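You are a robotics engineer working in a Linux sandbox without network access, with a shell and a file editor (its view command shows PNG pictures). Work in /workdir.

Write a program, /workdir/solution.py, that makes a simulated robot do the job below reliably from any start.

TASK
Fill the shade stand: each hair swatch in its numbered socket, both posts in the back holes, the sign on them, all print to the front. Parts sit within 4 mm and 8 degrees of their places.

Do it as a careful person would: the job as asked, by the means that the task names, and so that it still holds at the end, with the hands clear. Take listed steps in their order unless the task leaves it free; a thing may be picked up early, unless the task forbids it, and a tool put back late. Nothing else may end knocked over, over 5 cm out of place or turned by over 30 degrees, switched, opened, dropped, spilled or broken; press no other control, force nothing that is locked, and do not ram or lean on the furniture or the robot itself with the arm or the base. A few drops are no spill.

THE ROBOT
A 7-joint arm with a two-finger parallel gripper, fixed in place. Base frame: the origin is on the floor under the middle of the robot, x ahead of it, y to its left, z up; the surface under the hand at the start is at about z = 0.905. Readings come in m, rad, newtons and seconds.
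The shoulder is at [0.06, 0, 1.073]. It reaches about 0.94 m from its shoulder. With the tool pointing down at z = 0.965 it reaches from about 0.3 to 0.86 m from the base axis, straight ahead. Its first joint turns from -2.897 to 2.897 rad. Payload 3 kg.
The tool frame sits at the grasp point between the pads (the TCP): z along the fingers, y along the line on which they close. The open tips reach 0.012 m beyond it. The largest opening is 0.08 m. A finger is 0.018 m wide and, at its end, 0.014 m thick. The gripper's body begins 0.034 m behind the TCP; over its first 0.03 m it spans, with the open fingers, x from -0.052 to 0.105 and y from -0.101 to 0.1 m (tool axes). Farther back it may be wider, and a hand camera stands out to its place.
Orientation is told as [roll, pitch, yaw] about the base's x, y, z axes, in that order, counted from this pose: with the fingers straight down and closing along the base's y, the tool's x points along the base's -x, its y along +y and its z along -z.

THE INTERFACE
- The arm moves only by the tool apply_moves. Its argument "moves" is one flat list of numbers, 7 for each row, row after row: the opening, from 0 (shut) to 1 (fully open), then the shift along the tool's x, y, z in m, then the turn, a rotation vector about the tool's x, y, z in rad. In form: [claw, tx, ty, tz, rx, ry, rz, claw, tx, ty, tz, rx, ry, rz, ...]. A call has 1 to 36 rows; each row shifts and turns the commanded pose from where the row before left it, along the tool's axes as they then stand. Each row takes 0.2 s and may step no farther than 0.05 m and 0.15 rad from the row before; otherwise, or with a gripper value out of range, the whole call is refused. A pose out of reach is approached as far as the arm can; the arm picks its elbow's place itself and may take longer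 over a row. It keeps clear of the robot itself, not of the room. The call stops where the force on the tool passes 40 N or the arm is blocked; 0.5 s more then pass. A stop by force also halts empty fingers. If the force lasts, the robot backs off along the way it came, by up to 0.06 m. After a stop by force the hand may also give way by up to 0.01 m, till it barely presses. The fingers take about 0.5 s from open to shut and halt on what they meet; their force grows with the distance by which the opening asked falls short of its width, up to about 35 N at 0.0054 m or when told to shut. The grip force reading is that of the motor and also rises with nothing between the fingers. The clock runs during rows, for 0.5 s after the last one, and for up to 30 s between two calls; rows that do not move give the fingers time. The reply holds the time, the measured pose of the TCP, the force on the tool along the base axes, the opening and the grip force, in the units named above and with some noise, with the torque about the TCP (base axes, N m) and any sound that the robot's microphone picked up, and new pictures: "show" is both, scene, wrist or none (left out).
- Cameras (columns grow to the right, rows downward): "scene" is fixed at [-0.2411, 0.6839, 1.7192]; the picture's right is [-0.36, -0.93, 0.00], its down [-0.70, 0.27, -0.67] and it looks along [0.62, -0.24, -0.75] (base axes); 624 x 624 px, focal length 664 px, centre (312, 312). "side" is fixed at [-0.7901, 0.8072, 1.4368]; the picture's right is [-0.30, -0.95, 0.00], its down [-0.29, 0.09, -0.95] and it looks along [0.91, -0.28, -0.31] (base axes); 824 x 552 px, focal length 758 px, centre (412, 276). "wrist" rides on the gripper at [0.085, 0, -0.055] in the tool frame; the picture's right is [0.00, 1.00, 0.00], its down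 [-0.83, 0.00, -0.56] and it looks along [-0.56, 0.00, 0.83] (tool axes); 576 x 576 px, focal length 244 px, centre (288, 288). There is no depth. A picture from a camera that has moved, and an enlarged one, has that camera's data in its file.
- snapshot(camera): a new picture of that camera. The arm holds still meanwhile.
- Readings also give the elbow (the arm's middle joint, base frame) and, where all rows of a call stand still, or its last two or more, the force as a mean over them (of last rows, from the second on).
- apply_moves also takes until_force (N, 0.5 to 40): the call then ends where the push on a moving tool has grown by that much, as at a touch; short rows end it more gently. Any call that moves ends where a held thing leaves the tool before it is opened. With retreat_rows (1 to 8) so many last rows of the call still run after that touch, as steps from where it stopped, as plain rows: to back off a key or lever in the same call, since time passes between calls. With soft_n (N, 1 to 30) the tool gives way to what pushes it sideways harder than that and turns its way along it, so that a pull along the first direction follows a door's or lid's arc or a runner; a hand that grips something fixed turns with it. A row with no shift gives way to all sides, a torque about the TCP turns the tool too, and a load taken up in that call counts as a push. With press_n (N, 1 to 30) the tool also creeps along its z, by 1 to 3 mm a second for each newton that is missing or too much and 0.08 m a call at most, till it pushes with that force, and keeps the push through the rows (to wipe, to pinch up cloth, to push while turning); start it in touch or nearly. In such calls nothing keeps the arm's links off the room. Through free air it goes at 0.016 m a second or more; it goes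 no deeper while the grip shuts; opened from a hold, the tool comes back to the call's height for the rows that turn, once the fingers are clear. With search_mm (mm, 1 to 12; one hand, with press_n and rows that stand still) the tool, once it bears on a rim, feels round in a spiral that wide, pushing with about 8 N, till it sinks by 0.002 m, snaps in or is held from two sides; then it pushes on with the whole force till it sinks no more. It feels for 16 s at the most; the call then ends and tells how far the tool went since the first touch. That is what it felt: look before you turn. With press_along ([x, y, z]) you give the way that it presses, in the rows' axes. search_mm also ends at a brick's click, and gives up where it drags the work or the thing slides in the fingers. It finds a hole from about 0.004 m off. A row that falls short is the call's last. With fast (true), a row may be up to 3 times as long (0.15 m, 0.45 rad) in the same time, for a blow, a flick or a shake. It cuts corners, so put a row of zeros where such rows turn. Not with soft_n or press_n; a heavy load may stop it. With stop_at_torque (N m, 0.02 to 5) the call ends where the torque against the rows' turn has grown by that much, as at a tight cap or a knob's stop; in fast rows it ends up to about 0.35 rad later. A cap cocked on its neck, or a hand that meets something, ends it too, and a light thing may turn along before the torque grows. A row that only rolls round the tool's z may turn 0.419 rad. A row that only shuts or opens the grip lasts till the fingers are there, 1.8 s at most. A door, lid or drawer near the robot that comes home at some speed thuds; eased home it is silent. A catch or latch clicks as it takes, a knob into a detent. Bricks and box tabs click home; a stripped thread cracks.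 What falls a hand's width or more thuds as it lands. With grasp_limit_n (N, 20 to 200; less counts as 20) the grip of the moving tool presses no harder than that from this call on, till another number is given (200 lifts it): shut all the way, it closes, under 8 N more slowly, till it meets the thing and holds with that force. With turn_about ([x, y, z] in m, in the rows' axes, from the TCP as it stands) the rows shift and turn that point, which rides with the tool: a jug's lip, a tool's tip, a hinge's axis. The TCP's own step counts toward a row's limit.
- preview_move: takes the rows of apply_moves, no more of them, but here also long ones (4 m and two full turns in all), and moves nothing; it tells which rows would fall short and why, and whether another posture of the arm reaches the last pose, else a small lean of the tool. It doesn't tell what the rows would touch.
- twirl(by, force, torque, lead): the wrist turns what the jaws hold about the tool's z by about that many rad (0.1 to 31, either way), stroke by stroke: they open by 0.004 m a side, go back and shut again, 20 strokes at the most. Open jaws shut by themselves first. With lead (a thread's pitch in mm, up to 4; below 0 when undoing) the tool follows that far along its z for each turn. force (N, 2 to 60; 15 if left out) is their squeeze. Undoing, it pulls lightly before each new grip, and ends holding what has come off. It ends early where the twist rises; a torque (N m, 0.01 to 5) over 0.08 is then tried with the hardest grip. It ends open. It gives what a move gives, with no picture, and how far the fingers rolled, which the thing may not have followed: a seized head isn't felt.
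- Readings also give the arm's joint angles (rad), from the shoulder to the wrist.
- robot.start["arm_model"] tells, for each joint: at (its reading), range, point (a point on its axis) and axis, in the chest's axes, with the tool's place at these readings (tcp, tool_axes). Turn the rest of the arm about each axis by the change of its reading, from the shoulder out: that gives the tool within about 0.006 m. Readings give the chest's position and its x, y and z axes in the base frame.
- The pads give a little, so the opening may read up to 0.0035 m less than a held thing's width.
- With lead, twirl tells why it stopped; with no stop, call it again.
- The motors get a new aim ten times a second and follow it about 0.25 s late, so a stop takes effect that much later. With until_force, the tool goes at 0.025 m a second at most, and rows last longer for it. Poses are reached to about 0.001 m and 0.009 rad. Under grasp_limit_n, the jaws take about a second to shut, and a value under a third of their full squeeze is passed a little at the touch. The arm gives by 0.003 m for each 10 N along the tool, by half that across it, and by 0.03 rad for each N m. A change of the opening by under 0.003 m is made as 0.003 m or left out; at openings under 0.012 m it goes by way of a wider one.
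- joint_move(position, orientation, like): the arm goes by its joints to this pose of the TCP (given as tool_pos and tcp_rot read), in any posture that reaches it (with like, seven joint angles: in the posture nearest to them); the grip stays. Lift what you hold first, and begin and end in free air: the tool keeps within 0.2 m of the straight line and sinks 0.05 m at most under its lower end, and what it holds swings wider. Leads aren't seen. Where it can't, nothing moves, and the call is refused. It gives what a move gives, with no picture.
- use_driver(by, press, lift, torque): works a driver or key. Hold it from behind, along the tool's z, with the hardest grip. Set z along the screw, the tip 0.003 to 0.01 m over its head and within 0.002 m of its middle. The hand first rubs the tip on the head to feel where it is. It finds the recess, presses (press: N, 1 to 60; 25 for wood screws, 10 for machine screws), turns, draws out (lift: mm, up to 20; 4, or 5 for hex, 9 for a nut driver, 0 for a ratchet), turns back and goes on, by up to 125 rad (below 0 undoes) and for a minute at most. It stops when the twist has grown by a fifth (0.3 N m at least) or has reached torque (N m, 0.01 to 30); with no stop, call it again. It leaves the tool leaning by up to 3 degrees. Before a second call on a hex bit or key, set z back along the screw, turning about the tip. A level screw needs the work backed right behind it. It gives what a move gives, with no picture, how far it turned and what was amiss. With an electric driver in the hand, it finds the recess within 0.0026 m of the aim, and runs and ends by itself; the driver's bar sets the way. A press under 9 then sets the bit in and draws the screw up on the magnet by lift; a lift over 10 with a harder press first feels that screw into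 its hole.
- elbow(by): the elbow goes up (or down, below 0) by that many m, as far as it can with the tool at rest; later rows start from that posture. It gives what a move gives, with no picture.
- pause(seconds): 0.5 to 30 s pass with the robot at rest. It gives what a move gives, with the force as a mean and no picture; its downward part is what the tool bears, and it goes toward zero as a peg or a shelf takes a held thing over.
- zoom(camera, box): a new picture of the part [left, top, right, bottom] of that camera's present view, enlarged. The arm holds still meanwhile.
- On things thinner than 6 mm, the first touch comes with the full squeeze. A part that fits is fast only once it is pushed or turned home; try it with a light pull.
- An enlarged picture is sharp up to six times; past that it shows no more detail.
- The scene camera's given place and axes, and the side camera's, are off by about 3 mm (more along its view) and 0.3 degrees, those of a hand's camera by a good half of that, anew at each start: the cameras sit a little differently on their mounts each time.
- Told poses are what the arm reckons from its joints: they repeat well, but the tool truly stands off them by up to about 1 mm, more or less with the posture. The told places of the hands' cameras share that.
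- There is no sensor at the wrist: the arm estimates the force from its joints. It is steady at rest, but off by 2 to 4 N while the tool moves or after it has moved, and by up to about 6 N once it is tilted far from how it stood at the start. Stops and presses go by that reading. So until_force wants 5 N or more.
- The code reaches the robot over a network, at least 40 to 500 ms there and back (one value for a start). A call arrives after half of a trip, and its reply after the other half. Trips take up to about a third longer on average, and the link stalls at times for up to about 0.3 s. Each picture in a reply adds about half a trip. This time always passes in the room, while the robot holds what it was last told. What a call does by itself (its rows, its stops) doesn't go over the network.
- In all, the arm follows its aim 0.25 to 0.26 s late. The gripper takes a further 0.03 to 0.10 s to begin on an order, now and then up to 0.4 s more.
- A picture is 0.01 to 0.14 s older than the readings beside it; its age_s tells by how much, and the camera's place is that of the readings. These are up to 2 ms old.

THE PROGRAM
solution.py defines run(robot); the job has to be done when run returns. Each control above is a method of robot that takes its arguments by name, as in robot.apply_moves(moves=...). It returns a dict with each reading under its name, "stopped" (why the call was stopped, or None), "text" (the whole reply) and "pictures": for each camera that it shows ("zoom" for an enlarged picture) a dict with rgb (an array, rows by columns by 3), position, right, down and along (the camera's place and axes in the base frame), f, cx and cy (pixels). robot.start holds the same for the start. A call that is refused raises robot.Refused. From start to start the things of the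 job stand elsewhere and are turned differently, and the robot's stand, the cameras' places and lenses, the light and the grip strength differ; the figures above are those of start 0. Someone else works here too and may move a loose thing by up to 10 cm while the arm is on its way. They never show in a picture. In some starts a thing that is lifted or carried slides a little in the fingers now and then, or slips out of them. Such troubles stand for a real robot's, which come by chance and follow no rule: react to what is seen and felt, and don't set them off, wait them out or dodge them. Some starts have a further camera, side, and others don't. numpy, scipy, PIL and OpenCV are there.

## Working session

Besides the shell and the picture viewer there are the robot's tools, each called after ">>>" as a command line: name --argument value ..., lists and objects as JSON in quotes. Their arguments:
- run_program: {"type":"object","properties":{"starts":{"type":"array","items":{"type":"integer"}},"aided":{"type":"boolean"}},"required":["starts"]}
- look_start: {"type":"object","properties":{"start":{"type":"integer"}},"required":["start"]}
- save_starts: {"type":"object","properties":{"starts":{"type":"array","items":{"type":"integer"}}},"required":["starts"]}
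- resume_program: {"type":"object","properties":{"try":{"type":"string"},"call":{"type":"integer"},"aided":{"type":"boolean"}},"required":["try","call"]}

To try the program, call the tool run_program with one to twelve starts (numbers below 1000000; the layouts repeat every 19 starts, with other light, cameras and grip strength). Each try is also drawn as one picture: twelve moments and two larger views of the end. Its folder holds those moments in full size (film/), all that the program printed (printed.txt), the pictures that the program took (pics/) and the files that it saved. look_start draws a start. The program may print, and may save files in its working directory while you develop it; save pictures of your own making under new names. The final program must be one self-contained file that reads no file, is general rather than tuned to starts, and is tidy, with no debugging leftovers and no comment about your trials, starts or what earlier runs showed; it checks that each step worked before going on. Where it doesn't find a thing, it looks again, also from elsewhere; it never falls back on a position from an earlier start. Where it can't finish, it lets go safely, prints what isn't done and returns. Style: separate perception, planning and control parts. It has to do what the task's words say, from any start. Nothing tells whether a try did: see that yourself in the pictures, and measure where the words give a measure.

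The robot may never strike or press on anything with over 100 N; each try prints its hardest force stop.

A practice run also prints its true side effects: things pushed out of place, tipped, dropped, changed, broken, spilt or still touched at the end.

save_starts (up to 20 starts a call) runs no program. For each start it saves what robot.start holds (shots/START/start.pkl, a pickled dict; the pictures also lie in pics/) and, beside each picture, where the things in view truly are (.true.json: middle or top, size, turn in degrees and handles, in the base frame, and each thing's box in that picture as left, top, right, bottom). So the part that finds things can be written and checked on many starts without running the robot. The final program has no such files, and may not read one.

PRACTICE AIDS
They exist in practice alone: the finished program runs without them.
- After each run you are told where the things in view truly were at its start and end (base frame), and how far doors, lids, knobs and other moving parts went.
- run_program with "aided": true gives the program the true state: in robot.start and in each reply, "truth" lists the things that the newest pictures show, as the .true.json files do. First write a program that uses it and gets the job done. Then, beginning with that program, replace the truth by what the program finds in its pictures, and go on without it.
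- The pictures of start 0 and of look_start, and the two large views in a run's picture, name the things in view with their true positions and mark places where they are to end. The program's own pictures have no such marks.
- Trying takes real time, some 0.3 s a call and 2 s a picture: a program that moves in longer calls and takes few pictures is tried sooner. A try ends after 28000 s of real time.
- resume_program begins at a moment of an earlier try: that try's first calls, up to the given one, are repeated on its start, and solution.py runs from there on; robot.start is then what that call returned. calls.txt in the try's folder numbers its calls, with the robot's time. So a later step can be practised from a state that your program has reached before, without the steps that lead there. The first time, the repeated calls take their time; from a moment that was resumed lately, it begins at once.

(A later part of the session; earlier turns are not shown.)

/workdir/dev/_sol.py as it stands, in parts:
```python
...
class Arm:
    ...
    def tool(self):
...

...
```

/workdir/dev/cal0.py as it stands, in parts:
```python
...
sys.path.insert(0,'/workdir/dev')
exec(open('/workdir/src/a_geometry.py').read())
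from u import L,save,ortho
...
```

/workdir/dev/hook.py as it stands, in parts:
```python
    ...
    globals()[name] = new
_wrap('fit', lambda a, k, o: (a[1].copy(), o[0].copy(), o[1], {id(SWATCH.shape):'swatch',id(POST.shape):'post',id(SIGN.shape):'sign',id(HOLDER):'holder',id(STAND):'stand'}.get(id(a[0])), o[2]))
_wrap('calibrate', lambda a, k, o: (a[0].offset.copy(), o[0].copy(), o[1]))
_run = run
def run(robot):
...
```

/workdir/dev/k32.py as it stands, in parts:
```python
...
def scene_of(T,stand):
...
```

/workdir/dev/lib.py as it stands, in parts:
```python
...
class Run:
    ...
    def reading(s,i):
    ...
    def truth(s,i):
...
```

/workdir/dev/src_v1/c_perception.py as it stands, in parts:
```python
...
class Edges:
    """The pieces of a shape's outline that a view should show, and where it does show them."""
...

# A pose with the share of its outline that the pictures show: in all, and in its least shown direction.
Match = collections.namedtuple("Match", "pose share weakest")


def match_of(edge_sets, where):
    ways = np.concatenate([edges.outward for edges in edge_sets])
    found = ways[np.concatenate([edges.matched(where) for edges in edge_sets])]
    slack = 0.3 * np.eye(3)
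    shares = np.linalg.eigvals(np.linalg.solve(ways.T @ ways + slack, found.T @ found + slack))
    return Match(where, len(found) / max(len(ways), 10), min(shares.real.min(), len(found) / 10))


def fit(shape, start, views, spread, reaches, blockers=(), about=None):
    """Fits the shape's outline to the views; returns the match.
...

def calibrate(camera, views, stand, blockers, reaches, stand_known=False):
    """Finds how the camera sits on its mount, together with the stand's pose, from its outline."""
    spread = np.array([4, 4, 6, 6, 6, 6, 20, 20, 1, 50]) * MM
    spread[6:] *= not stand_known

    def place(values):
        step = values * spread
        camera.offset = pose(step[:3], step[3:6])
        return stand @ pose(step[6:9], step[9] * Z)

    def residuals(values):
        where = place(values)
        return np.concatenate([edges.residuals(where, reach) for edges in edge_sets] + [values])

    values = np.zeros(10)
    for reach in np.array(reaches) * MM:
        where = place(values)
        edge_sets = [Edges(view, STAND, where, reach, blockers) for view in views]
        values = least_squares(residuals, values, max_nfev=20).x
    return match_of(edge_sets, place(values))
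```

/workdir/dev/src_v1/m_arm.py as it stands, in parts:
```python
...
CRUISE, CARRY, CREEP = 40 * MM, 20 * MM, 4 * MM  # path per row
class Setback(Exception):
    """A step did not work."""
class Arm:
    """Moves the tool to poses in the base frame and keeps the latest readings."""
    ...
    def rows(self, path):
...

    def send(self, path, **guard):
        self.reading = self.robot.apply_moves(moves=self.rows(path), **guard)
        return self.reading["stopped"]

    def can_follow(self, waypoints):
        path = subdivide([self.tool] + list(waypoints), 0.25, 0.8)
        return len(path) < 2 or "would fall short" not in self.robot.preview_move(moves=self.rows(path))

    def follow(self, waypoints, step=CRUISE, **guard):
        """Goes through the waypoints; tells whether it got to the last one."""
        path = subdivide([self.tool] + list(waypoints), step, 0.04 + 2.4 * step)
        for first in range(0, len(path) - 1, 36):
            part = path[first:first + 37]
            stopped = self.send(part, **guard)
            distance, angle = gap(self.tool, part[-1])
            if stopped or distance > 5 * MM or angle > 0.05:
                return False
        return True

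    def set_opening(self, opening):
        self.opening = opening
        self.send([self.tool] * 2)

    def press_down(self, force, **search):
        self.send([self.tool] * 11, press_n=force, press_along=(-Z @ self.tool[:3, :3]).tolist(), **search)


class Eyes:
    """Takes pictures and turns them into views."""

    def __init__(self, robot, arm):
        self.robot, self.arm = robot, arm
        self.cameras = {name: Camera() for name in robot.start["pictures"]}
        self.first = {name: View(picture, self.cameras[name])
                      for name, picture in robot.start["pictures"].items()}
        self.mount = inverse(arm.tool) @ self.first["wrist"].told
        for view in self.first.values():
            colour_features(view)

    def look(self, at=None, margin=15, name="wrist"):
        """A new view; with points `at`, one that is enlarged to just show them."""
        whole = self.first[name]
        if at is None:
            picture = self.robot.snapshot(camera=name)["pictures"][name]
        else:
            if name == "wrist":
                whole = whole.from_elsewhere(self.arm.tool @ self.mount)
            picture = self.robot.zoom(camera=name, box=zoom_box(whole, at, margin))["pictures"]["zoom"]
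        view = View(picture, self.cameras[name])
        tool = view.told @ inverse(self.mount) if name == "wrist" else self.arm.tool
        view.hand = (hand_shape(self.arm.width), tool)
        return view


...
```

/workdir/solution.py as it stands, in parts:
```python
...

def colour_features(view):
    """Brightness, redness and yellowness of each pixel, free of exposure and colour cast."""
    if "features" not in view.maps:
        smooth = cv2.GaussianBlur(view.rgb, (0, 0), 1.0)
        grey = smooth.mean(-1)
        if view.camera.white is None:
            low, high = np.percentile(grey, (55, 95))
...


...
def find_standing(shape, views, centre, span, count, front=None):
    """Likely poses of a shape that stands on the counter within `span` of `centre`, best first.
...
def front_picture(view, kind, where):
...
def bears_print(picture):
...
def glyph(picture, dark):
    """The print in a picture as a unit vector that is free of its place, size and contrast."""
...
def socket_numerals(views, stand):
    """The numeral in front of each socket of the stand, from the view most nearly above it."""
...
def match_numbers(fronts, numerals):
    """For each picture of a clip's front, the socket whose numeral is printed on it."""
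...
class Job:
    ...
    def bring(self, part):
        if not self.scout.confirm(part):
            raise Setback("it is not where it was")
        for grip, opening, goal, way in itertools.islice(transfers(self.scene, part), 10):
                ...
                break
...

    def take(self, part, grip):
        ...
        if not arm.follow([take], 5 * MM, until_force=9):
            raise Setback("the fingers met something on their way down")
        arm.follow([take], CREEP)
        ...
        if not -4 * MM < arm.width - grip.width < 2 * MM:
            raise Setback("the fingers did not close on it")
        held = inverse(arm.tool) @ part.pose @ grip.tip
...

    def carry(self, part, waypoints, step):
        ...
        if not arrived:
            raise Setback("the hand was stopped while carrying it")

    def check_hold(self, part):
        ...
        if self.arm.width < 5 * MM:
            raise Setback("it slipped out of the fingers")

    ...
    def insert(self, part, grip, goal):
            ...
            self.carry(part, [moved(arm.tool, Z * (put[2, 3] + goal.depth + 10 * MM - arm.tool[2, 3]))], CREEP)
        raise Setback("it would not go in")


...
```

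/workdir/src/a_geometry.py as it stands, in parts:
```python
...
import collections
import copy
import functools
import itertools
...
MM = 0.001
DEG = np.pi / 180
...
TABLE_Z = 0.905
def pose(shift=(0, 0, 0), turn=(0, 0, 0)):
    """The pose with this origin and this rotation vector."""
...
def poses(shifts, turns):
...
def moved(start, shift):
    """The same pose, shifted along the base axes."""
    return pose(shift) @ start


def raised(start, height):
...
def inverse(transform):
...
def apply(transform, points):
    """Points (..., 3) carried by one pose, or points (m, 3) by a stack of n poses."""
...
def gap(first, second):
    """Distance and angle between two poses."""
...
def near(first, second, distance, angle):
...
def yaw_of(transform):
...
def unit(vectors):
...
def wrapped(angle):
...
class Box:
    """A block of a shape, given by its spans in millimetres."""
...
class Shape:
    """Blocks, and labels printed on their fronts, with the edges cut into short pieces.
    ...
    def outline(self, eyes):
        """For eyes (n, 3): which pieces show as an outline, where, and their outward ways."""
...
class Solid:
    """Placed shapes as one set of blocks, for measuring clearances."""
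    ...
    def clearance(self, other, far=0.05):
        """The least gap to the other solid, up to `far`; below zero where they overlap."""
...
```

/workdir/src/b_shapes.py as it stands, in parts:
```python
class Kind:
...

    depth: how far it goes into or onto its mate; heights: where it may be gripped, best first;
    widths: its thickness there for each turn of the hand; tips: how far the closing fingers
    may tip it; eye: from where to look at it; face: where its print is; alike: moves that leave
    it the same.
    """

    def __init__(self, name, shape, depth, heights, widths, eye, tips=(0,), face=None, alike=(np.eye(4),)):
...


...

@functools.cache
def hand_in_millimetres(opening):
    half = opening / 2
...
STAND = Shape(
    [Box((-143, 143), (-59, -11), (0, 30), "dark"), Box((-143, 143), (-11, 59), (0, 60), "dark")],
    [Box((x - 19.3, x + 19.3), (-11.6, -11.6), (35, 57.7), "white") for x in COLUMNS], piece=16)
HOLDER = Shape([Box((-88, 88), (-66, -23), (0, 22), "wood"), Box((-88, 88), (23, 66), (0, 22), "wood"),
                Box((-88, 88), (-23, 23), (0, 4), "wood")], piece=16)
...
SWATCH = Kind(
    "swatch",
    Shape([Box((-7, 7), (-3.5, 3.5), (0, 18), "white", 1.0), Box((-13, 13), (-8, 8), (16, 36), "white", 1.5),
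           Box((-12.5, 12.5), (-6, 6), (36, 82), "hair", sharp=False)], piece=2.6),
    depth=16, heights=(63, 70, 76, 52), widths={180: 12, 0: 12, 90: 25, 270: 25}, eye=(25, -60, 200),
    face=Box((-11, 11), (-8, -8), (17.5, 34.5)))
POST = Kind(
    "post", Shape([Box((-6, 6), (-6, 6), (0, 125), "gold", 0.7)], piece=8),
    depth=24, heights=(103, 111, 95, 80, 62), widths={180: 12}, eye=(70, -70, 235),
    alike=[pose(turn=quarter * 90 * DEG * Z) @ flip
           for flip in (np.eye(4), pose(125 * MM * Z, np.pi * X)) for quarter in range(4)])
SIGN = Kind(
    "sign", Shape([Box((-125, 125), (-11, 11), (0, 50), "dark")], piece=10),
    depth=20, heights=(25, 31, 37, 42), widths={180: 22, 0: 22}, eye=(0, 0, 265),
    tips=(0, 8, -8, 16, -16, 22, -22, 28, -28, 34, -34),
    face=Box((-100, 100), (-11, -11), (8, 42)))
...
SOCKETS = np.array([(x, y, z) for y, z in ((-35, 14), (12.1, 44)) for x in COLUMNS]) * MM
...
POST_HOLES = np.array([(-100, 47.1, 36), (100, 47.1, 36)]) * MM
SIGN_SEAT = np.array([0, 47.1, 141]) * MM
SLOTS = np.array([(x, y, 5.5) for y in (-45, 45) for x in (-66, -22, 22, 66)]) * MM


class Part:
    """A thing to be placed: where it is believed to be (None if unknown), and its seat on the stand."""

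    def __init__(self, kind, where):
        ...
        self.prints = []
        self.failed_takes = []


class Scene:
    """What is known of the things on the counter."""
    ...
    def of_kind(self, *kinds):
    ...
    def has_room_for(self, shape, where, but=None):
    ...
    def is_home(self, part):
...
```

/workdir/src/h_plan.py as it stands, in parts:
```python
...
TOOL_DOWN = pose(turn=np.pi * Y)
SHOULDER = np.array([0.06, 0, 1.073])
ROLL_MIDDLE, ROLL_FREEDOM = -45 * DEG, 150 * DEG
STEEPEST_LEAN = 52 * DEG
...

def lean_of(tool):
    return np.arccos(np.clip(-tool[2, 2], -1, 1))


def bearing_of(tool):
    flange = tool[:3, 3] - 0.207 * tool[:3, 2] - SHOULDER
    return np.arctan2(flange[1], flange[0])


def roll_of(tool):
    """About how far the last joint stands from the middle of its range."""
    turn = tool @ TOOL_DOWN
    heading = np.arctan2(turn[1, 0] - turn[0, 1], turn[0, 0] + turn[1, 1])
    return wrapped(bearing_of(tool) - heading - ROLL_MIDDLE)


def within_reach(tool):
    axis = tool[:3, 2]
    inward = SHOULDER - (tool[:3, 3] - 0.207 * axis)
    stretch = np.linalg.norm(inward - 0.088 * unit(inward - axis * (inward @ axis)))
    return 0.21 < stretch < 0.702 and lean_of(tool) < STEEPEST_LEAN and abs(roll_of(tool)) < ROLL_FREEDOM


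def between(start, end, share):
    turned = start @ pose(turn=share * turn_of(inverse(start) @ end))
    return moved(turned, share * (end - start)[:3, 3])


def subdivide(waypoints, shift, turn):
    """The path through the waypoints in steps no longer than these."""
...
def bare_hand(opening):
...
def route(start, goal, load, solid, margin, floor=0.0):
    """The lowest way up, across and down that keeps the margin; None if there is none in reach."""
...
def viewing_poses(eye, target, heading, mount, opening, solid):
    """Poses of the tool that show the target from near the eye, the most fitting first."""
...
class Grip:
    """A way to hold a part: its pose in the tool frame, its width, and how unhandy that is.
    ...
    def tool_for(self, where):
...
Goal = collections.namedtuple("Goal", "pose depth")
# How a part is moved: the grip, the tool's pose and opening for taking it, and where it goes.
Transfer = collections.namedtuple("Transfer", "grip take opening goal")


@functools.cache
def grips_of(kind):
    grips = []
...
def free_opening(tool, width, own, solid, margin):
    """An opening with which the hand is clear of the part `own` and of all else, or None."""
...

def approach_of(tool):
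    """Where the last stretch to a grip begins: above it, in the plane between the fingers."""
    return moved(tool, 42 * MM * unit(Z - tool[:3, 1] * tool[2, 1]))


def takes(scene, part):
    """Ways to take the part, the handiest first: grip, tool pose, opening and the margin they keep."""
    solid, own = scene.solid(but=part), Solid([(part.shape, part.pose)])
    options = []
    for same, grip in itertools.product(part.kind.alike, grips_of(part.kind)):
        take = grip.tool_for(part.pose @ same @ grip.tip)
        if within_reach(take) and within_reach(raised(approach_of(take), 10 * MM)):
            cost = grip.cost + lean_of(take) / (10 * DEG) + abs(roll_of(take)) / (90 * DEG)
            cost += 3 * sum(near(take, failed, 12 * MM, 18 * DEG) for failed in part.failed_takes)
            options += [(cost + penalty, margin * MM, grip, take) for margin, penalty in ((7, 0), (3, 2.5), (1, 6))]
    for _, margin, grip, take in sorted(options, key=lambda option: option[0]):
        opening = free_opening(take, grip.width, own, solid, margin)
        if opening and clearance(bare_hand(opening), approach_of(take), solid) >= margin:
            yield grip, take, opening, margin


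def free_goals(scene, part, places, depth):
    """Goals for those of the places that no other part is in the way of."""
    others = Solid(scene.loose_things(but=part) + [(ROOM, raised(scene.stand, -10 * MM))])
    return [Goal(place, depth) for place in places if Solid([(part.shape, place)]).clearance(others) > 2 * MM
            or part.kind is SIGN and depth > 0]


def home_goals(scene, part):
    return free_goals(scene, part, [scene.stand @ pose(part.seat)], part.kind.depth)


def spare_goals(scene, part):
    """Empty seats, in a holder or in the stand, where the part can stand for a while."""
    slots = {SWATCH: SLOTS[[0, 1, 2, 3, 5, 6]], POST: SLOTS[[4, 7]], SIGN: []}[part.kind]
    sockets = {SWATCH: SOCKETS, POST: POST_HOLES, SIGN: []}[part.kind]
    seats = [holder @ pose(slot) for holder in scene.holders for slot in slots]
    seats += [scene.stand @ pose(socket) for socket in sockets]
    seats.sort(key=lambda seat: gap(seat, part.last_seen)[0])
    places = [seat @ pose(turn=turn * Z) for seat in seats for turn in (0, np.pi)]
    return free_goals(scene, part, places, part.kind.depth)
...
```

```bash
cd /workdir; python - <<'E'
def sub(f,a,b,n=1):
    s=open(f).read(); assert s.count(a)>=1,(f,a); open(f,'w').write(s.replace(a,b) if n==0 else s.replace(a,b,n))
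f='src/a_geometry.py'
sub(f,'''    return pose(shift) @ start
''','''    out = start.copy()
    out[..., :3, 3] += shift
    return out
''')
f='src/b_shapes.py'
sub(f,'''    depth: how far it goes into or onto its mate; heights: where it may be gripped, best first;
    widths: its thickness there for each turn of the hand; tips: how far the closing fingers
    may tip it; eye: from where to look at it; face: where its print is; alike: moves that leave
    it the same.
    """
''','''    depth: how far it goes into or onto its seat; heights: where it may be gripped, best first;
    widths: its thickness there for each turn of the hand; tips: how far the closing fingers
    may tip it; eye: from where to look at it; face: where its print is; alike: moves that leave
    it the same.
    """
''')
sub(f,'''SLOTS = np.array([(x, y, 5.5) for y in (-45, 45) for x in (-66, -22, 22, 66)]) * MM
''','''SLOTS = np.array([(x, y, 5.5) for y in (-45, 45) for x in (-66, -22, 22, 66)]) * MM
SLOT_DEPTH = 16.5 * MM
SEATS_FOR = {SWATCH: SOCKETS, POST: POST_HOLES, SIGN: []}
SLOTS_FOR = {SWATCH: SLOTS[[0, 1, 2, 3, 5, 6]], POST: SLOTS[[4, 7]], SIGN: []}
''')
f='src/h_plan.py'
s=open(f).read()
a=s.index('def lean_of'); b=s.index('def between')
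s=s[:a]+'''def lean_of(tool):
    return np.arccos(np.clip(-tool[..., 2, 2], -1, 1))


def flange_of(tool):
    """The end of the arm as seen from the shoulder; like the next ones, it also takes a stack of poses."""
    return tool[..., :3, 3] - 0.207 * tool[..., :3, 2] - SHOULDER


def bearing_of(tool):
    flange = flange_of(tool)
    return np.arctan2(flange[..., 1], flange[..., 0])


def roll_of(tool):
    """About how far the last joint stands from the middle of its range."""
    turn = tool @ TOOL_DOWN
    heading = np.arctan2(turn[..., 1, 0] - turn[..., 0, 1], turn[..., 0, 0] + turn[..., 1, 1])
    return wrapped(bearing_of(tool) - heading - ROLL_MIDDLE)


def within_reach(tool):
    axis, flange = tool[..., :3, 2], flange_of(tool)
    outward = unit(flange - axis * (flange * axis).sum(-1, keepdims=True))
    stretch = np.linalg.norm(flange - 0.088 * outward, axis=-1)
    return (0.21 < stretch) & (stretch < 0.702) & (lean_of(tool) < STEEPEST_LEAN) & (abs(roll_of(tool)) < ROLL_FREEDOM)


'''+s[b:]
a=s.index('# How a part is moved'); b=s.index('@functools.cache\ndef grips_of')
s=s[:a]+'''# How a part is moved: the grip, the tool's pose and opening for taking it, and where it goes.
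Transfer = collections.namedtuple("Transfer", "grip take opening goal")
HANDY = 5.5  # the highest cost of a transfer with a nearly upright hand and room to spare


'''+s[b:]
a=s.index('def approach_of')
s=s[:a]+'''def approach_of(tool):
    """Where the last stretch to a grip begins: above it, in the plane between the fingers."""
    return moved(tool, 42 * MM * unit(Z - tool[..., :3, 1] * tool[..., 2:3, 1]))


def takes(scene, part, dearest):
    """Ways to take the part, the handiest first: grip, tool pose, opening and the margin they keep."""
    solid, own = scene.solid(but=part), Solid([(part.shape, part.pose)])
    grips = grips_of(part.kind)
    relative = np.array([grip.tip for grip in grips]) @ inverse(np.array([grip.held for grip in grips]))
    tools = np.concatenate([part.pose @ same @ relative for same in part.kind.alike])
    options = []
    for index in np.nonzero(within_reach(tools) & within_reach(raised(approach_of(tools), 10 * MM)))[0]:
        grip, take = grips[index % len(grips)], tools[index]
        cost = grip.cost + lean_of(take) / (10 * DEG) + abs(roll_of(take)) / (90 * DEG)
        cost += 3 * sum(near(take, failed, 12 * MM, 18 * DEG) for failed in part.failed_takes)
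        options += [(cost + penalty, margin * MM, grip, take) for margin, penalty in ((7, 0), (3, 2.5), (1, 6))
                    if cost + penalty < dearest]
    for _, margin, grip, take in sorted(options, key=lambda option: option[0]):
        opening = free_opening(take, grip.width, own, solid, margin)
        if opening and clearance(bare_hand(opening), approach_of(take), solid) >= margin:
            yield grip, take, opening, margin


def carrying_route(part, grip, start, goal, solid, margin):
    """The way from the tool pose `start` to the goal, or None if the part cannot be put there."""
    put = grip.tool_for(goal.pose)
    if not within_reach(put) or clearance(bare_hand(grip.width + 6 * MM), put, solid) < margin:
        return None
    for sag in (25 * MM, 5 * MM):  # room for the part to slide down in the fingers
        load = bare_hand(grip.width) + [(part.shape, grip.held),
                                        (part.shape, inverse(put) @ raised(goal.pose, -sag))]
        way = route(start, put, load, solid, 10 * MM)
        if way:
            return way
    return None


def transfers(scene, part, goals, dearest=np.inf):
    """Ways to take the part and bring it to one of the goals, the best first."""
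    solid = scene.solid(but=part)
    for grip, take, opening, margin in takes(scene, part, dearest) if goals else ():
        for goal in goals:
            if carrying_route(part, grip, take, goal, solid, margin):
                yield Transfer(grip, take, opening, goal)
                break


def free_goals(scene, part, goals):
    """The goals that no other part is in the way of; the sign is meant to meet the posts."""
    others = [(other.shape, other.pose) for other in scene.parts if other is not part
              and other.pose is not None and (part.kind, other.kind) != (SIGN, POST)]
    return [goal for goal in goals if not others or Solid([(part.shape, goal.pose)]).clearance(Solid(others)) > MM]


def home_goals(scene, part):
    return free_goals(scene, part, [Goal(scene.stand @ pose(part.seat), part.kind.depth)])


def slot_goals(scene, part):
    return [Goal(holder @ pose(slot, turn * Z), SLOT_DEPTH)
            for holder in scene.holders for slot in SLOTS_FOR[part.kind] for turn in (0, np.pi)]


def spare_goals(scene, part):
    """Empty slots of the holders, then empty seats of the stand, where the part can wait."""
    slots = sorted(slot_goals(scene, part), key=lambda goal: gap(goal.pose, part.last_seen)[0])
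    seats = [Goal(scene.stand @ pose(seat, turn * Z), part.kind.depth)
             for seat in SEATS_FOR[part.kind] for turn in (0, np.pi)]
    return free_goals(scene, part, slots + seats)


def can_move(scene, part, goals, dearest=np.inf):
    return next(transfers(scene, part, goals, dearest), None) is not None


def clearing_move(scene, part):
    """A post and a slot to move it to, after which the part is handy to take; or None."""
    for post in scene.of_kind(POST):
        here = post.pose
        if post is part or here is None or scene.is_home(post) or gap(here, part.pose)[0] > 0.15:
            continue
        for goal in free_goals(scene, post, slot_goals(scene, post)[::2]):
            post.pose = goal.pose
            helps = can_move(scene, part, home_goals(scene, part), HANDY)
            post.pose = here
            if helps and gap(here, goal.pose)[0] > 20 * MM and can_move(scene, post, [goal]):
                return post, [goal]
    return None


def next_move(scene, parts):
    """Which part to move next, and its goals, so that all these parts get home; None if none can."""
    def waits(part):  # a swatch in the back row would be in the hand's way to the socket before it
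        return part.kind is SWATCH and any(
            other.kind is SWATCH and other.seat[0] == part.seat[0] and other.seat[1] < part.seat[1] for other in parts)

    for group in ([part for part in parts if not waits(part)], [part for part in parts if waits(part)]):
        for part in group:
            if can_move(scene, part, home_goals(scene, part), HANDY):
                return part, home_goals(scene, part)
        for part in group:
            move = clearing_move(scene, part)
            if move:
                return move
        for goals_of in (home_goals, spare_goals):
            for part in group:
                goals = [goal for goal in goals_of(scene, part) if gap(goal.pose, part.pose)[0] > 20 * MM
                         or goals_of is home_goals]
                if can_move(scene, part, goals):
                    return part, goals
    return None

'''
open(f,'w').write(s)
E
cat > dev/k33.py <<'E'
from k32 import *
for d in sorted(glob.glob('/workdir/runs/0[01][09]_*')):
    R=Run(d)
    if R.stand is None or d[-11:] in('/009_start0','/009_start2','/009_start3','/009_start4','/009_start5'): continue
    sc=scene_of(R.truth(0),R.stand); out=[]; t0=time.time()
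    for kinds in ((SWATCH,),(POST,),(SIGN,)):
      while (mv:=next_move(sc,[p for p in sc.of_kind(*kinds) if not sc.is_home(p)])) and len(out)<25:
        p,goals=mv; tr=next(transfers(sc,p,goals))
        h=inverse(tr.grip.held); cl=clearance(bare_hand(tr.opening),tr.take,sc.solid(p))/MM; cp=clearance(bare_hand(tr.grip.width+6*MM),tr.grip.tool_for(tr.goal.pose),sc.solid(p))/MM
        p.pose=tr.goal.pose
        out.append(p.name[:4]+('' if sc.is_home(p) else '*')+(f"({lean_of(tr.take)/DEG:.0f}°,{cl:.0f}/{cp:.0f})" if lean_of(tr.take)>12*DEG or min(cl,cp)<7 else ''))
    print(d[-8:],round(time.time()-t0,1),' '.join(out),all(sc.is_home(p) for p in sc.parts))
E
cd dev; python k33.py
```

```text
9_start1 7.5 blac brow red oran crea grey purp blue gree post* gold teal post* pink post post sign(22°,10/41) True
_start14 13.0 blac brow red oran(20°,10/11) crea grey purp blue gree post*(25°,38/13) gold(5°,35/6) teal post* pink post post sign(22°,10/41) True
9_start7 5.2 blac brow red oran crea grey purp blue gree post* gold teal post* pink post post sign(16°,10/35) True
9_start8 12.0 blac brow red oran crea grey purp blue gree post* gold teal post*(15°,39/7) pink post post(15°,50/9) sign True
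0_start0 17.7 blac brow red oran(20°,10/11) crea grey purp blue gree post* gold teal post* pink post post sign(22°,12/41) True
_start10 7.9 blac brow red oran(20°,10/11) crea grey purp blue gree post* gold teal post* pink post post(15°,50/9) sign(22°,11/41) True
_start11 6.5 blac brow red oran crea grey purp blue gree post* gold teal post* pink post post sign(16°,8/41) True
_start12 6.9 blac brow red oran crea grey purp blue gree post* gold teal post* pink post post sign(22°,12/41) True
_start13 5.1 blac brow red oran crea grey purp blue gree post* gold teal post* pink post post sign True
0_start2 5.4 blac brow red oran crea grey purp blue gree post* gold teal post* pink post post sign(17°,7/35) True
0_start3 5.0 blac brow red oran crea grey purp blue gree post* gold teal post* pink post post sign(16°,11/29) True
0_start4 5.8 blac brow red oran crea grey purp blue gree post* gold teal post* pink post post sign(22°,8/35) True
0_start5 6.8 blac brow red oran crea grey purp blue gree post* gold teal post* pink post post sign(22°,12/41) True
0_start9 21.4 blac brow red oran crea grey purp blue gree post* gold teal post*(20°,36/7) pink post post(25°,50/8) sign(16°,11/35) True
```

```bash
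cd /workdir; python - <<'E'
def sub(f,a,b,n=1):
    s=open(f).read(); assert s.count(a)>=1,(f,a); open(f,'w').write(s.replace(a,b) if n==0 else s.replace(a,b,n))
f='src/c_perception.py'
sub(f,'''# A pose with the share of its outline that the pictures show: in all, and in its least shown direction.
Match = collections.namedtuple("Match", "pose share weakest")
''','''# A pose, with the share of its outline that the pictures show: in all, and in its least shown
# direction; `pieces` counts what they should show.
Match = collections.namedtuple("Match", "pose share weakest pieces")
''')
sub(f,'''min(shares.real.min(), len(found) / 10))''','''min(shares.real.min(), len(found) / 10), len(ways))''')
f='src/b_shapes.py'
sub(f,'''        self.failed_takes = []
''','''        self.tries, self.failed_takes = 0, []
''')
f='src/h_plan.py'
sub(f,'''if post is part or here is None or scene.is_home(post) or gap(here, part.pose)[0] > 0.15:''','''if post is part or post.tries > 2 or here is None or scene.is_home(post) or gap(here, part.pose)[0] > 0.15:''')
f='src/m_arm.py'
s=open(f).read()
a=s.index('    def send('); b=s.index('class Eyes')
s=s[:a]+'''    def send(self, path, **guard):
        self.reading = self.robot.apply_moves(moves=self.rows(path), **guard)
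        return self.reading["stopped"]

    def can_follow(self, waypoints):
        path = subdivide([self.tool] + list(waypoints), 0.25, 0.8)
        return len(path) < 2 or "would fall short" not in self.robot.preview_move(moves=self.rows(path))

    def follow(self, waypoints, step=CRUISE, within=2.5 * MM, **guard):
        """Goes through the waypoints; tells whether it got to the last one without being stopped."""
        path = subdivide([self.tool] + list(waypoints), step, 0.04 + 2.4 * step)
        for first in range(0, len(path) - 1, 36):
            part = path[first:first + 37]
            if self.send(part, **guard) or not near(self.tool, part[-1], 15 * MM, 0.1):
                return False
        for _ in range(2):
            if not near(self.tool, path[-1], within, 12 * within) and self.send([self.tool, path[-1]], **guard):
                return False
        return near(self.tool, path[-1], 4 * MM, 0.05)

    def set_opening(self, opening):
        self.opening = opening
        self.send([self.tool] * 2)

    def press_down(self, force, **search):
        """Presses straight down and takes the push off again; returns the height that the tool came to."""
        self.send([self.tool] * 11, press_n=force, press_along=(-Z @ self.tool[:3, :3]).tolist(), **search)
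        height, push = self.tool[2, 3], self.reading["contact_force"][2]
        if push > 5:
            self.send([self.tool, raised(self.tool, (push - 3) * 0.4 * MM)])
        return height

    def raise_elbow(self):
        """Brings the elbow back up if it has swung to one side."""
        if abs(self.reading["joint angles"][2]) > 0.5:
            with contextlib.suppress(self.robot.Refused):
                self.reading = self.robot.elbow(by=0.2)


'''+s[b:]
open(f,'w').write(s)
sub('src/a_geometry.py','import copy\n','import contextlib\nimport copy\n')
E
cat > src/n_scout.py <<'E'
class Scout:
    """Carries the hand's camera about and keeps the scene up to date."""

    def __init__(self, arm, eyes, scene):
        self.arm, self.eyes, self.scene = arm, eyes, scene
        self.numerals = None

    def go(self, goal, margin=20 * MM):
        """Takes the empty hand to the pose, over everything; tells whether that was possible."""
        hand, solid = bare_hand(max(self.arm.opening, self.arm.width)), self.scene.solid()
        for floor in (TABLE_Z + 0.15, 0):
            way = route(self.arm.tool, goal, hand, solid, margin, floor)
            if way and self.arm.can_follow(way):
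                if not self.arm.follow(way):
                    raise Setback("the empty hand was stopped on its way")
                return True
        return False

    def view(self, where, eye, heading, shape=None, margin=15, target=(0, 0, 0)):
        """A view from about `eye`, given with the heading in the frame `where`, filled by the shape."""
        self.arm.raise_elbow()
        target = apply(where, np.array(target) * MM if shape is None else shape.centre)
        options = viewing_poses(apply(where, np.array(eye) * MM), target, yaw_of(where) + heading * DEG,
                                self.eyes.mount, self.arm.opening, self.scene.solid())
        if not any(self.go(tool) for tool in itertools.islice(options, 12)):
            raise Setback("no place to look from is in reach")
        return self.eyes.look(shape and apply(where, shape.corners), margin)

    def sweep(self, width, forward):
        return [self.view(self.scene.stand, (x, -forward, 370), 90, target=(x, -forward, 0))
                for x in (-width, 0, width)]

    def survey(self):
        """Finds the stand, the holders and all parts, and gives each part its seat."""
        scene = self.scene
        self.find_stand()
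        for width, forward in ((250, 110), (380, 60), (150, 170)):
            views = self.sweep(width, forward)
            for guess in find_standing(HOLDER, views, scene.stand[:3, 3], 0.7, 6, yaw_of(scene.stand)):
                if len(scene.of_kind(SWATCH)) < len(SOCKETS) and scene.has_room_for(HOLDER, guess):
                    self.read_holder(guess)
            if not scene.of_kind(SIGN):
                sign = Part(SIGN, scene.stand)
                if self.find_sign(sign, views, 0.6):
                    sign.seat = SIGN_SEAT
                    scene.parts.append(sign)
            if len(scene.of_kind(SWATCH)) == len(SOCKETS) and scene.of_kind(SIGN):
                break
        scene.surveyed = True
        posts = sorted(scene.of_kind(POST), key=lambda post: (inverse(scene.stand) @ post.pose)[0, 3])
        for post, hole, side in zip(posts, POST_HOLES, ("left", "right")):
            post.name, post.seat = f"{side} post", hole
        self.number_swatches()

    def number_swatches(self):
        """Gives each swatch the socket with its number; a print that is in doubt is read again."""
        swatches = self.scene.of_kind(SWATCH)
        for attempt in range(2):
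            for index, socket, likeness in match_numbers([swatch.prints for swatch in swatches], self.numerals):
                swatch = swatches[index]
                swatch.name, swatch.seat = f"swatch {socket + 1}", SOCKETS[socket]
                if likeness < 0.6 and attempt == 0 and swatch.pose is not None:
                    self.read_front(swatch)
        self.scene.parts = sorted((part for part in self.scene.parts if part.seat is not None),
                                  key=lambda part: tuple(part.seat[::-1] * (part.kind is SIGN, 1, 1)))

    def find_stand(self):
        views, home = [self.eyes.first["scene"], self.eyes.first["wrist"]], self.arm.tool
        for swing in (0, 30, -25):
            if swing:
                self.arm.follow([pose(turn=swing * DEG * Z) @ home])
                views = [self.eyes.look(name=name) for name in self.eyes.cameras]
            for guess in find_standing(STAND, views, TABLE_Z * Z, 0.9, 2):
                with contextlib.suppress(Setback):
                    return self.measure_stand(guess)
        raise Setback("the stand was not found")

    def measure_stand(self, guess):
        """Measures the stand, calibrates the hand's camera on it and reads its numerals."""
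        scene, camera = self.scene, self.eyes.cameras["wrist"]
        scene.stand, camera.offset = guess, np.eye(4)
        above = self.view(guess, (0, -110, 370), 90, STAND, 60)
        match = fit(STAND, guess, [above], (15, 15, 0, 0, 0, 3), (16, 10, 5, 3))
        if match.share > 0.3:
            scene.stand = match.pose
            views = [self.view(scene.stand, eye, heading, STAND) for eye, heading in (
                ((-92, -70, 260), 90), ((0, -70, 260), 90), ((92, -70, 260), 90), ((0, -170, 250), 90),
                ((150, -20, 235), 180), ((30, -10, 235), 180), ((50, 50, 260), 225))]
            for reaches in ((10, 7, 4, 2, 1, 1), (5, 3, 2, 1, 1)):
                match = calibrate(camera, views, scene.stand, reaches)
                if match.share > 0.55 and match.weakest > 0.35:
                    scene.stand = match.pose
                    self.numerals = socket_numerals(views[:3], scene.stand)
                    return
        raise Setback("this is not the stand")

    def measure_holder(self, guess):
        """The holder's exact pose, or None, and the views that show it."""
        views = [self.view(guess, eye, 90, HOLDER, 25) for eye in ((0, -60, 290), (0, -170, 232))]
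        for reaches in ((12, 8, 4, 2), (3, 1)):
            filling = [(SWATCH.shape, guess @ pose(slot)) for slot in SLOTS]
            guess, share, *_ = fit(HOLDER, guess, views, (10, 10, 0, 0, 0, 5), reaches, filling)
        return guess if share > 0.45 else None, views

    def read_holder(self, guess):
        """Enters the holder that stands about there, if any, and the parts in its slots."""
        holder, views = self.measure_holder(guess)
        if holder is None:
            return
        parts = []
        for slot in SLOTS:
            for kind, enough in ((SWATCH, 0.45), (POST, 0.65)):
                match = fit(kind.shape, holder @ pose(slot), views, (1, 1, 0.5, 0.5, 0.5, 1), (2, 1),
                            [(HOLDER, holder)])
                if match.share > enough:
                    parts.append(Part(kind, match.pose))
                    break
        if parts:
            self.scene.holders.append(holder)
            self.scene.parts += parts
        for part in parts:
            if part.kind is SWATCH:
                self.read_front(part, views[1])

    def read_front(self, part, view=None):
        """Reads the print on a standing part; if it is on the other side, the pose is turned round."""
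        sides = [part.pose] * (1 + (view is not None)) + [part.pose @ pose(turn=np.pi * Z)]
        for where in sides:
            view = view or self.view(where, (0, -150, 230), 90, part.shape)
            picture, view = front_picture(view, part.kind, where), None
            if bears_print(picture):
                part.pose = where
                part.prints.append(glyph(picture, dark=True))
                return
        part.prints.append(0 * self.numerals[0])

    def find_sign(self, sign, views, span):
        scene = self.scene
        centre = np.r_[sign.last_seen[:2, 3], scene.stand[2, 3]]
        for sign.pose in find_standing(SIGN.shape, views, centre, span, 4, yaw_of(scene.stand)):
            if scene.has_room_for(SIGN.shape, sign.pose, but=sign) and self.confirm(sign, 10):
                self.read_front(sign)
                return True
        sign.pose = None
        return False

    def confirm(self, part, doubt=3):
        """Looks closely where the part should stand, and corrects its pose if it does."""
        view = self.view(part.pose, part.kind.eye, 90 if part.kind is SIGN else 180, part.shape)
        return self.refit(part, [view], doubt)

    def refit(self, part, views, doubt):
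        spread = (doubt, doubt, 0.5, 0.5, 0.5, 1 if part.kind is POST else doubt)
        match = fit(part.shape, part.pose, views, spread, (1.3 * doubt, 0.7 * doubt, 2, 1), self.scene.things(but=part))
        if match.share > 0.47:
            part.pose = part.last_seen = match.pose
        return match.share > 0.47

    def glance(self, part):
        """Checks, from where the hand is, that the part and the holder around it are where they should be."""
        view, things = self.eyes.look(), self.scene.things()
        for shape, where in things:
            if where is part.pose or shape is HOLDER and gap(where, part.pose)[0] < 90 * MM:
                others = [thing for thing in things if thing[1] is not where]
                match = fit(shape, where, [view], (1, 1, 0.5, 0.3, 0.3, 1), (2, 1), others)
                if match.pieces >= 15 and match.share < 0.25:
                    raise Setback("it is not where it should be")

    def inspect(self):
        """Looks at the stand from the front: at where each part stands, and at its number."""
        scene = self.scene
        placed = [part for part in scene.parts if scene.is_home(part)]
        for side in (-1, 1):
            half = Shape([Box(sorted((0, 135 * side)), (-45, 25), (25, 125))], piece=1000)
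            view = self.view(scene.stand, (69 * side, -170, 270), 90, half)
            for part in placed:
                if (part.seat[0] < 0) == (side < 0):
                    if not self.refit(part, [view], 2):
                        self.relocate(part)
                    elif part.kind is SWATCH:
                        self.read_front(part, view)
        self.number_swatches()

    def relocate(self, part):
        """Finds a part again after a setback; its pose is None if it is nowhere to be seen."""
        if part.pose is not None and self.confirm(part):
            return
        part.pose = None
        around = pose(np.r_[part.last_seen[:2, 3], self.scene.stand[2, 3]], yaw_of(self.scene.stand) * Z)
        for eye in ((0, -20, 300), (-110, -90, 260), (110, -90, 260), (0, 70, 280)):
            self.view(around, eye, 90)


E
cat > src/o_mover.py <<'E'
class Mover:
    """Takes one part and sets it down elsewhere."""

    def __init__(self, arm, eyes, scene, scout):
        self.arm, self.eyes, self.scene, self.scout = arm, eyes, scene, scout

    def bring(self, part, goals):
        """Brings the part to one of the goals; whatever goes wrong, the hand ends empty."""
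        if not self.scout.confirm(part):
            raise Setback("it is not where it was")
        transfer = self.approach(part, goals)
        self.scout.glance(part)
        try:
            grip = self.take(part, transfer)
            try:
                self.put(part, grip, transfer.goal)
            except Setback:
                self.put_aside(part, grip)
                raise
        except Setback:
            part.failed_takes.append(transfer.take)
            raise
        self.scout.glance(part)

    def approach(self, part, goals):
        for transfer in itertools.islice(transfers(self.scene, part, goals), 10):
            self.arm.opening = transfer.opening
            if self.scout.go(approach_of(transfer.take), 8 * MM):
                return transfer
        raise Setback("the arm cannot get at it")

    def take(self, part, transfer):
        """Grips the part; returns the grip as it came about."""
        arm, planned = self.arm, transfer.grip
        reached = arm.follow([transfer.take], 5 * MM, within=0.5 * MM, until_force=9)
        if reached:
            arm.set_opening(0)
        if not reached or not self.holds(planned):
            self.back_off(transfer.opening)
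            raise Setback("the fingers did not close on it" if reached else "the fingers met something")
        held = inverse(arm.tool) @ transfer.take @ planned.held
        part.pose = None
        return Grip(moved(held, (planned.held - held)[1, 3] * Y), planned.width)

    def holds(self, grip):
        return self.arm.opening == 0 and -4 * MM < self.arm.width - grip.width < 3 * MM

    def back_off(self, opening):
        self.arm.set_opening(opening)
        self.arm.follow([approach_of(self.arm.tool)], CARRY / 2)

    def move(self, part, grip, waypoints, step, **guard):
        """Moves with the part in hand; tells whether nothing was in the way."""
        arrived = self.arm.follow(waypoints, step, **guard)
        part.last_seen = self.arm.tool @ grip.held
        if not self.holds(grip):
            raise Setback("it slipped out of the fingers")
        return arrived

    def put(self, part, grip, goal):
        way = carrying_route(part, grip, self.arm.tool, goal, self.scene.solid(), 0.5 * MM)
        if not way:
            raise Setback("there is no way to carry it")
        if not self.move(part, grip, way[:1], CARRY / 2):
            raise Setback("it could not be lifted")
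        self.arm.raise_elbow()
        if not self.move(part, grip, way[1:-1], CARRY):
            raise Setback("the hand was stopped while carrying it")
        self.insert(part, grip, goal)
        self.release(part, grip, goal.pose)

    def put_aside(self, part, grip):
        """Gets rid of a part that is still in the hand: into a spare seat, or else onto what is below."""
        solid = self.scene.solid()
        goals = (goal for goal in spare_goals(self.scene, part)
                 if carrying_route(part, grip, self.arm.tool, goal, solid, 2 * MM))
        for goal in itertools.islice(goals, 2):
            if self.holds(grip):
                with contextlib.suppress(Setback):
                    return self.put(part, grip, goal)
        if self.arm.width > 5 * MM:
            self.arm.follow([raised(self.arm.tool, TABLE_Z - self.arm.tool[2, 3])], CREEP, until_force=6)
            part.last_seen = self.arm.tool @ grip.held
        self.back_off(grip.width + 16 * MM)

    def release(self, part, grip, where):
        own, solid = Solid([(part.shape, where)]), self.scene.solid()
        self.back_off(free_opening(self.arm.tool, grip.width, own, solid, 2 * MM) or grip.width + 6 * MM)
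        part.pose = part.last_seen = where

    def insert(self, part, grip, goal):
        """Lowers the part into or onto its seat till it bears on the bottom."""
        for _ in range(3):
            put = grip.tool_for(goal.pose)
            if self.move(part, grip, [raised(put, goal.depth + 10 * MM)], CREEP, until_force=10):
                put = self.aim(part, grip, goal)
                for height in (5 * MM, 2 * MM):
                    self.move(part, grip, [raised(put, goal.depth + height)], CREEP / 2, within=0.4 * MM, until_force=10)
                self.move(part, grip, [raised(put, -3 * MM)], CREEP / 2, until_force=15)
                left = self.arm.press_down(14) - put[2, 3]
                if left > goal.depth / 2:
                    left = self.arm.press_down(14, search_mm=3) - put[2, 3]
                if self.holds(grip) and abs(left) < 2.5 * MM:
                    return
            self.feel_slide(part, grip, goal)
        raise Setback("it would not go in")

    def aim(self, part, grip, goal):
        """The tool's pose for the goal, from a look at how the part sits in the fingers."""
        tool = self.arm.tool
        view = self.eyes.look(apply(tool @ grip.held, part.shape.corners), 25)
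        match = fit(part.shape, tool @ grip.held, [view], (0.6, 0.5, 0.6, 0.5, 0.6, 0.5), (1.5, 1),
                    self.scene.things(), about=tool)
        return goal.pose @ inverse(match.pose) @ tool if match.share > 0.6 else grip.tool_for(goal.pose)

    def feel_slide(self, part, grip, goal):
        """Sets the part on the rim beside its seat, to learn how far it has slid in the fingers."""
        arm = self.arm
        rim = raised(grip.tool_for(goal.pose @ pose(13 * MM * X)), goal.depth)
        height = rim[2, 3] + 30 * MM
        self.move(part, grip, [raised(tool, max(height - tool[2, 3], 0)) for tool in (arm.tool, rim)], CREEP)
        if not self.move(part, grip, [raised(rim, -8 * MM)], CREEP / 2, until_force=8):
            grip.held = inverse(rim) @ raised(rim @ grip.held, rim[2, 3] - arm.tool[2, 3])
        self.move(part, grip, [raised(arm.tool, 14 * MM)], CREEP)


E
cat > src/p_job.py <<'E'
class Job:
    """Decides what to do next, till all parts are home or nothing more can be done."""

    TRIES = 8

    def __init__(self, robot):
        self.arm, self.scene = Arm(robot), Scene()
        eyes = Eyes(robot, self.arm)
        self.scout = Scout(self.arm, eyes, self.scene)
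        self.mover = Mover(self.arm, eyes, self.scene, self.scout)
        self.rest = self.arm.tool

    def run(self):
        try:
            self.scout.survey()
            self.complete(SWATCH)
            self.complete(SWATCH, POST)
            if sum(map(self.scene.is_home, self.scene.of_kind(POST))) == len(POST_HOLES):
                self.complete(SWATCH, POST, SIGN)
            self.scout.go(self.rest)
        except Setback as setback:
            print(f"Stopped: {setback}.")
        self.report()

    def complete(self, *kinds):
        """Brings all parts of these kinds home, as an inspection confirms."""
        for _ in range(3):
            while self.step(self.open_parts(kinds)):
                pass
            self.scout.inspect()
            if not self.open_parts(kinds):
                return

    def open_parts(self, kinds):
        return [part for part in self.scene.of_kind(*kinds)
                if part.pose is not None and part.tries < self.TRIES and not self.scene.is_home(part)]

    def step(self, parts):
        """Makes the next move; tells whether there was one."""
        move = next_move(self.scene, parts)
        if move:
            part, goals = move
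            part.tries += 1
            try:
                self.mover.bring(part, goals)
            except Setback as setback:
                print(f"{part.name}: {setback}; looking again.")
                self.scout.relocate(part)
        return bool(move)

    def report(self):
        scene = self.scene
        undone = [f"{part.name} is not in its place" for part in scene.parts
                  if part.seat is None or not scene.is_home(part)]
        undone += [f"{count - len(scene.of_kind(kind))} x {kind.name} not found"
                   for kind, count in ((SWATCH, len(SOCKETS)), (POST, len(POST_HOLES)), (SIGN, 1))
                   if len(scene.of_kind(kind)) < count]
        print("Not done: " + "; ".join(undone) + "." if undone else "The stand is filled.")


def run(robot):
    Job(robot).run()
E
python - <<'E'
f='/workdir/src/c_perception.py'
s=open(f).read()
a=s.index('def calibrate'); b=s.index('def colour_features') if 'def colour_features' in s else len(s)
s=s[:a]+'''def calibrate(camera, views, stand, reaches):
    """Finds how the camera sits on its mount, together with the stand's pose, from its outline.

    In the match, `weakest` is the share in the view that agrees least.
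    """
    spread = np.array([4, 4, 6, 6, 6, 6, 20, 20, 1, 50]) * MM

    def place(values):
        step = values * spread
        camera.offset = pose(step[:3], step[3:6])
        return stand @ pose(step[6:9], step[9] * Z)

    def residuals(values):
        where = place(values)
        return np.concatenate([edges.residuals(where, reach) for edges in edge_sets] + [values])

    values = np.zeros(10)
    for reach in np.array(reaches) * MM:
        where = place(values)
        edge_sets = [Edges(view, STAND, where, reach) for view in views]
        values = least_squares(residuals, values, max_nfev=20).x
    where = place(values)
    return match_of(edge_sets, where)._replace(weakest=min(match_of([edges], where).share for edges in edge_sets))


'''+s[b:]
open(f,'w').write(s)
f='/workdir/dev/hook.py'
s=open(f).read()
s=s.replace(".get(id(a[0])), o[2]))",".get(id(a[0])), o[2], o[3]))").replace("o[0].copy(), o[1]))\n_run","o[0].copy(), o[1], o[2]))\n_wrap('match_numbers', lambda a, k, o: [(int(i), int(j), round(float(l), 2)) for i, j, l in o])\n_run")
open(f,'w').write(s)
E
dev/build.sh dev/hook.py; python -m pyflakes solution.py 2>&1 | head
```

```text
1514 solution.py
python3.13: No module named pyflakes
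```

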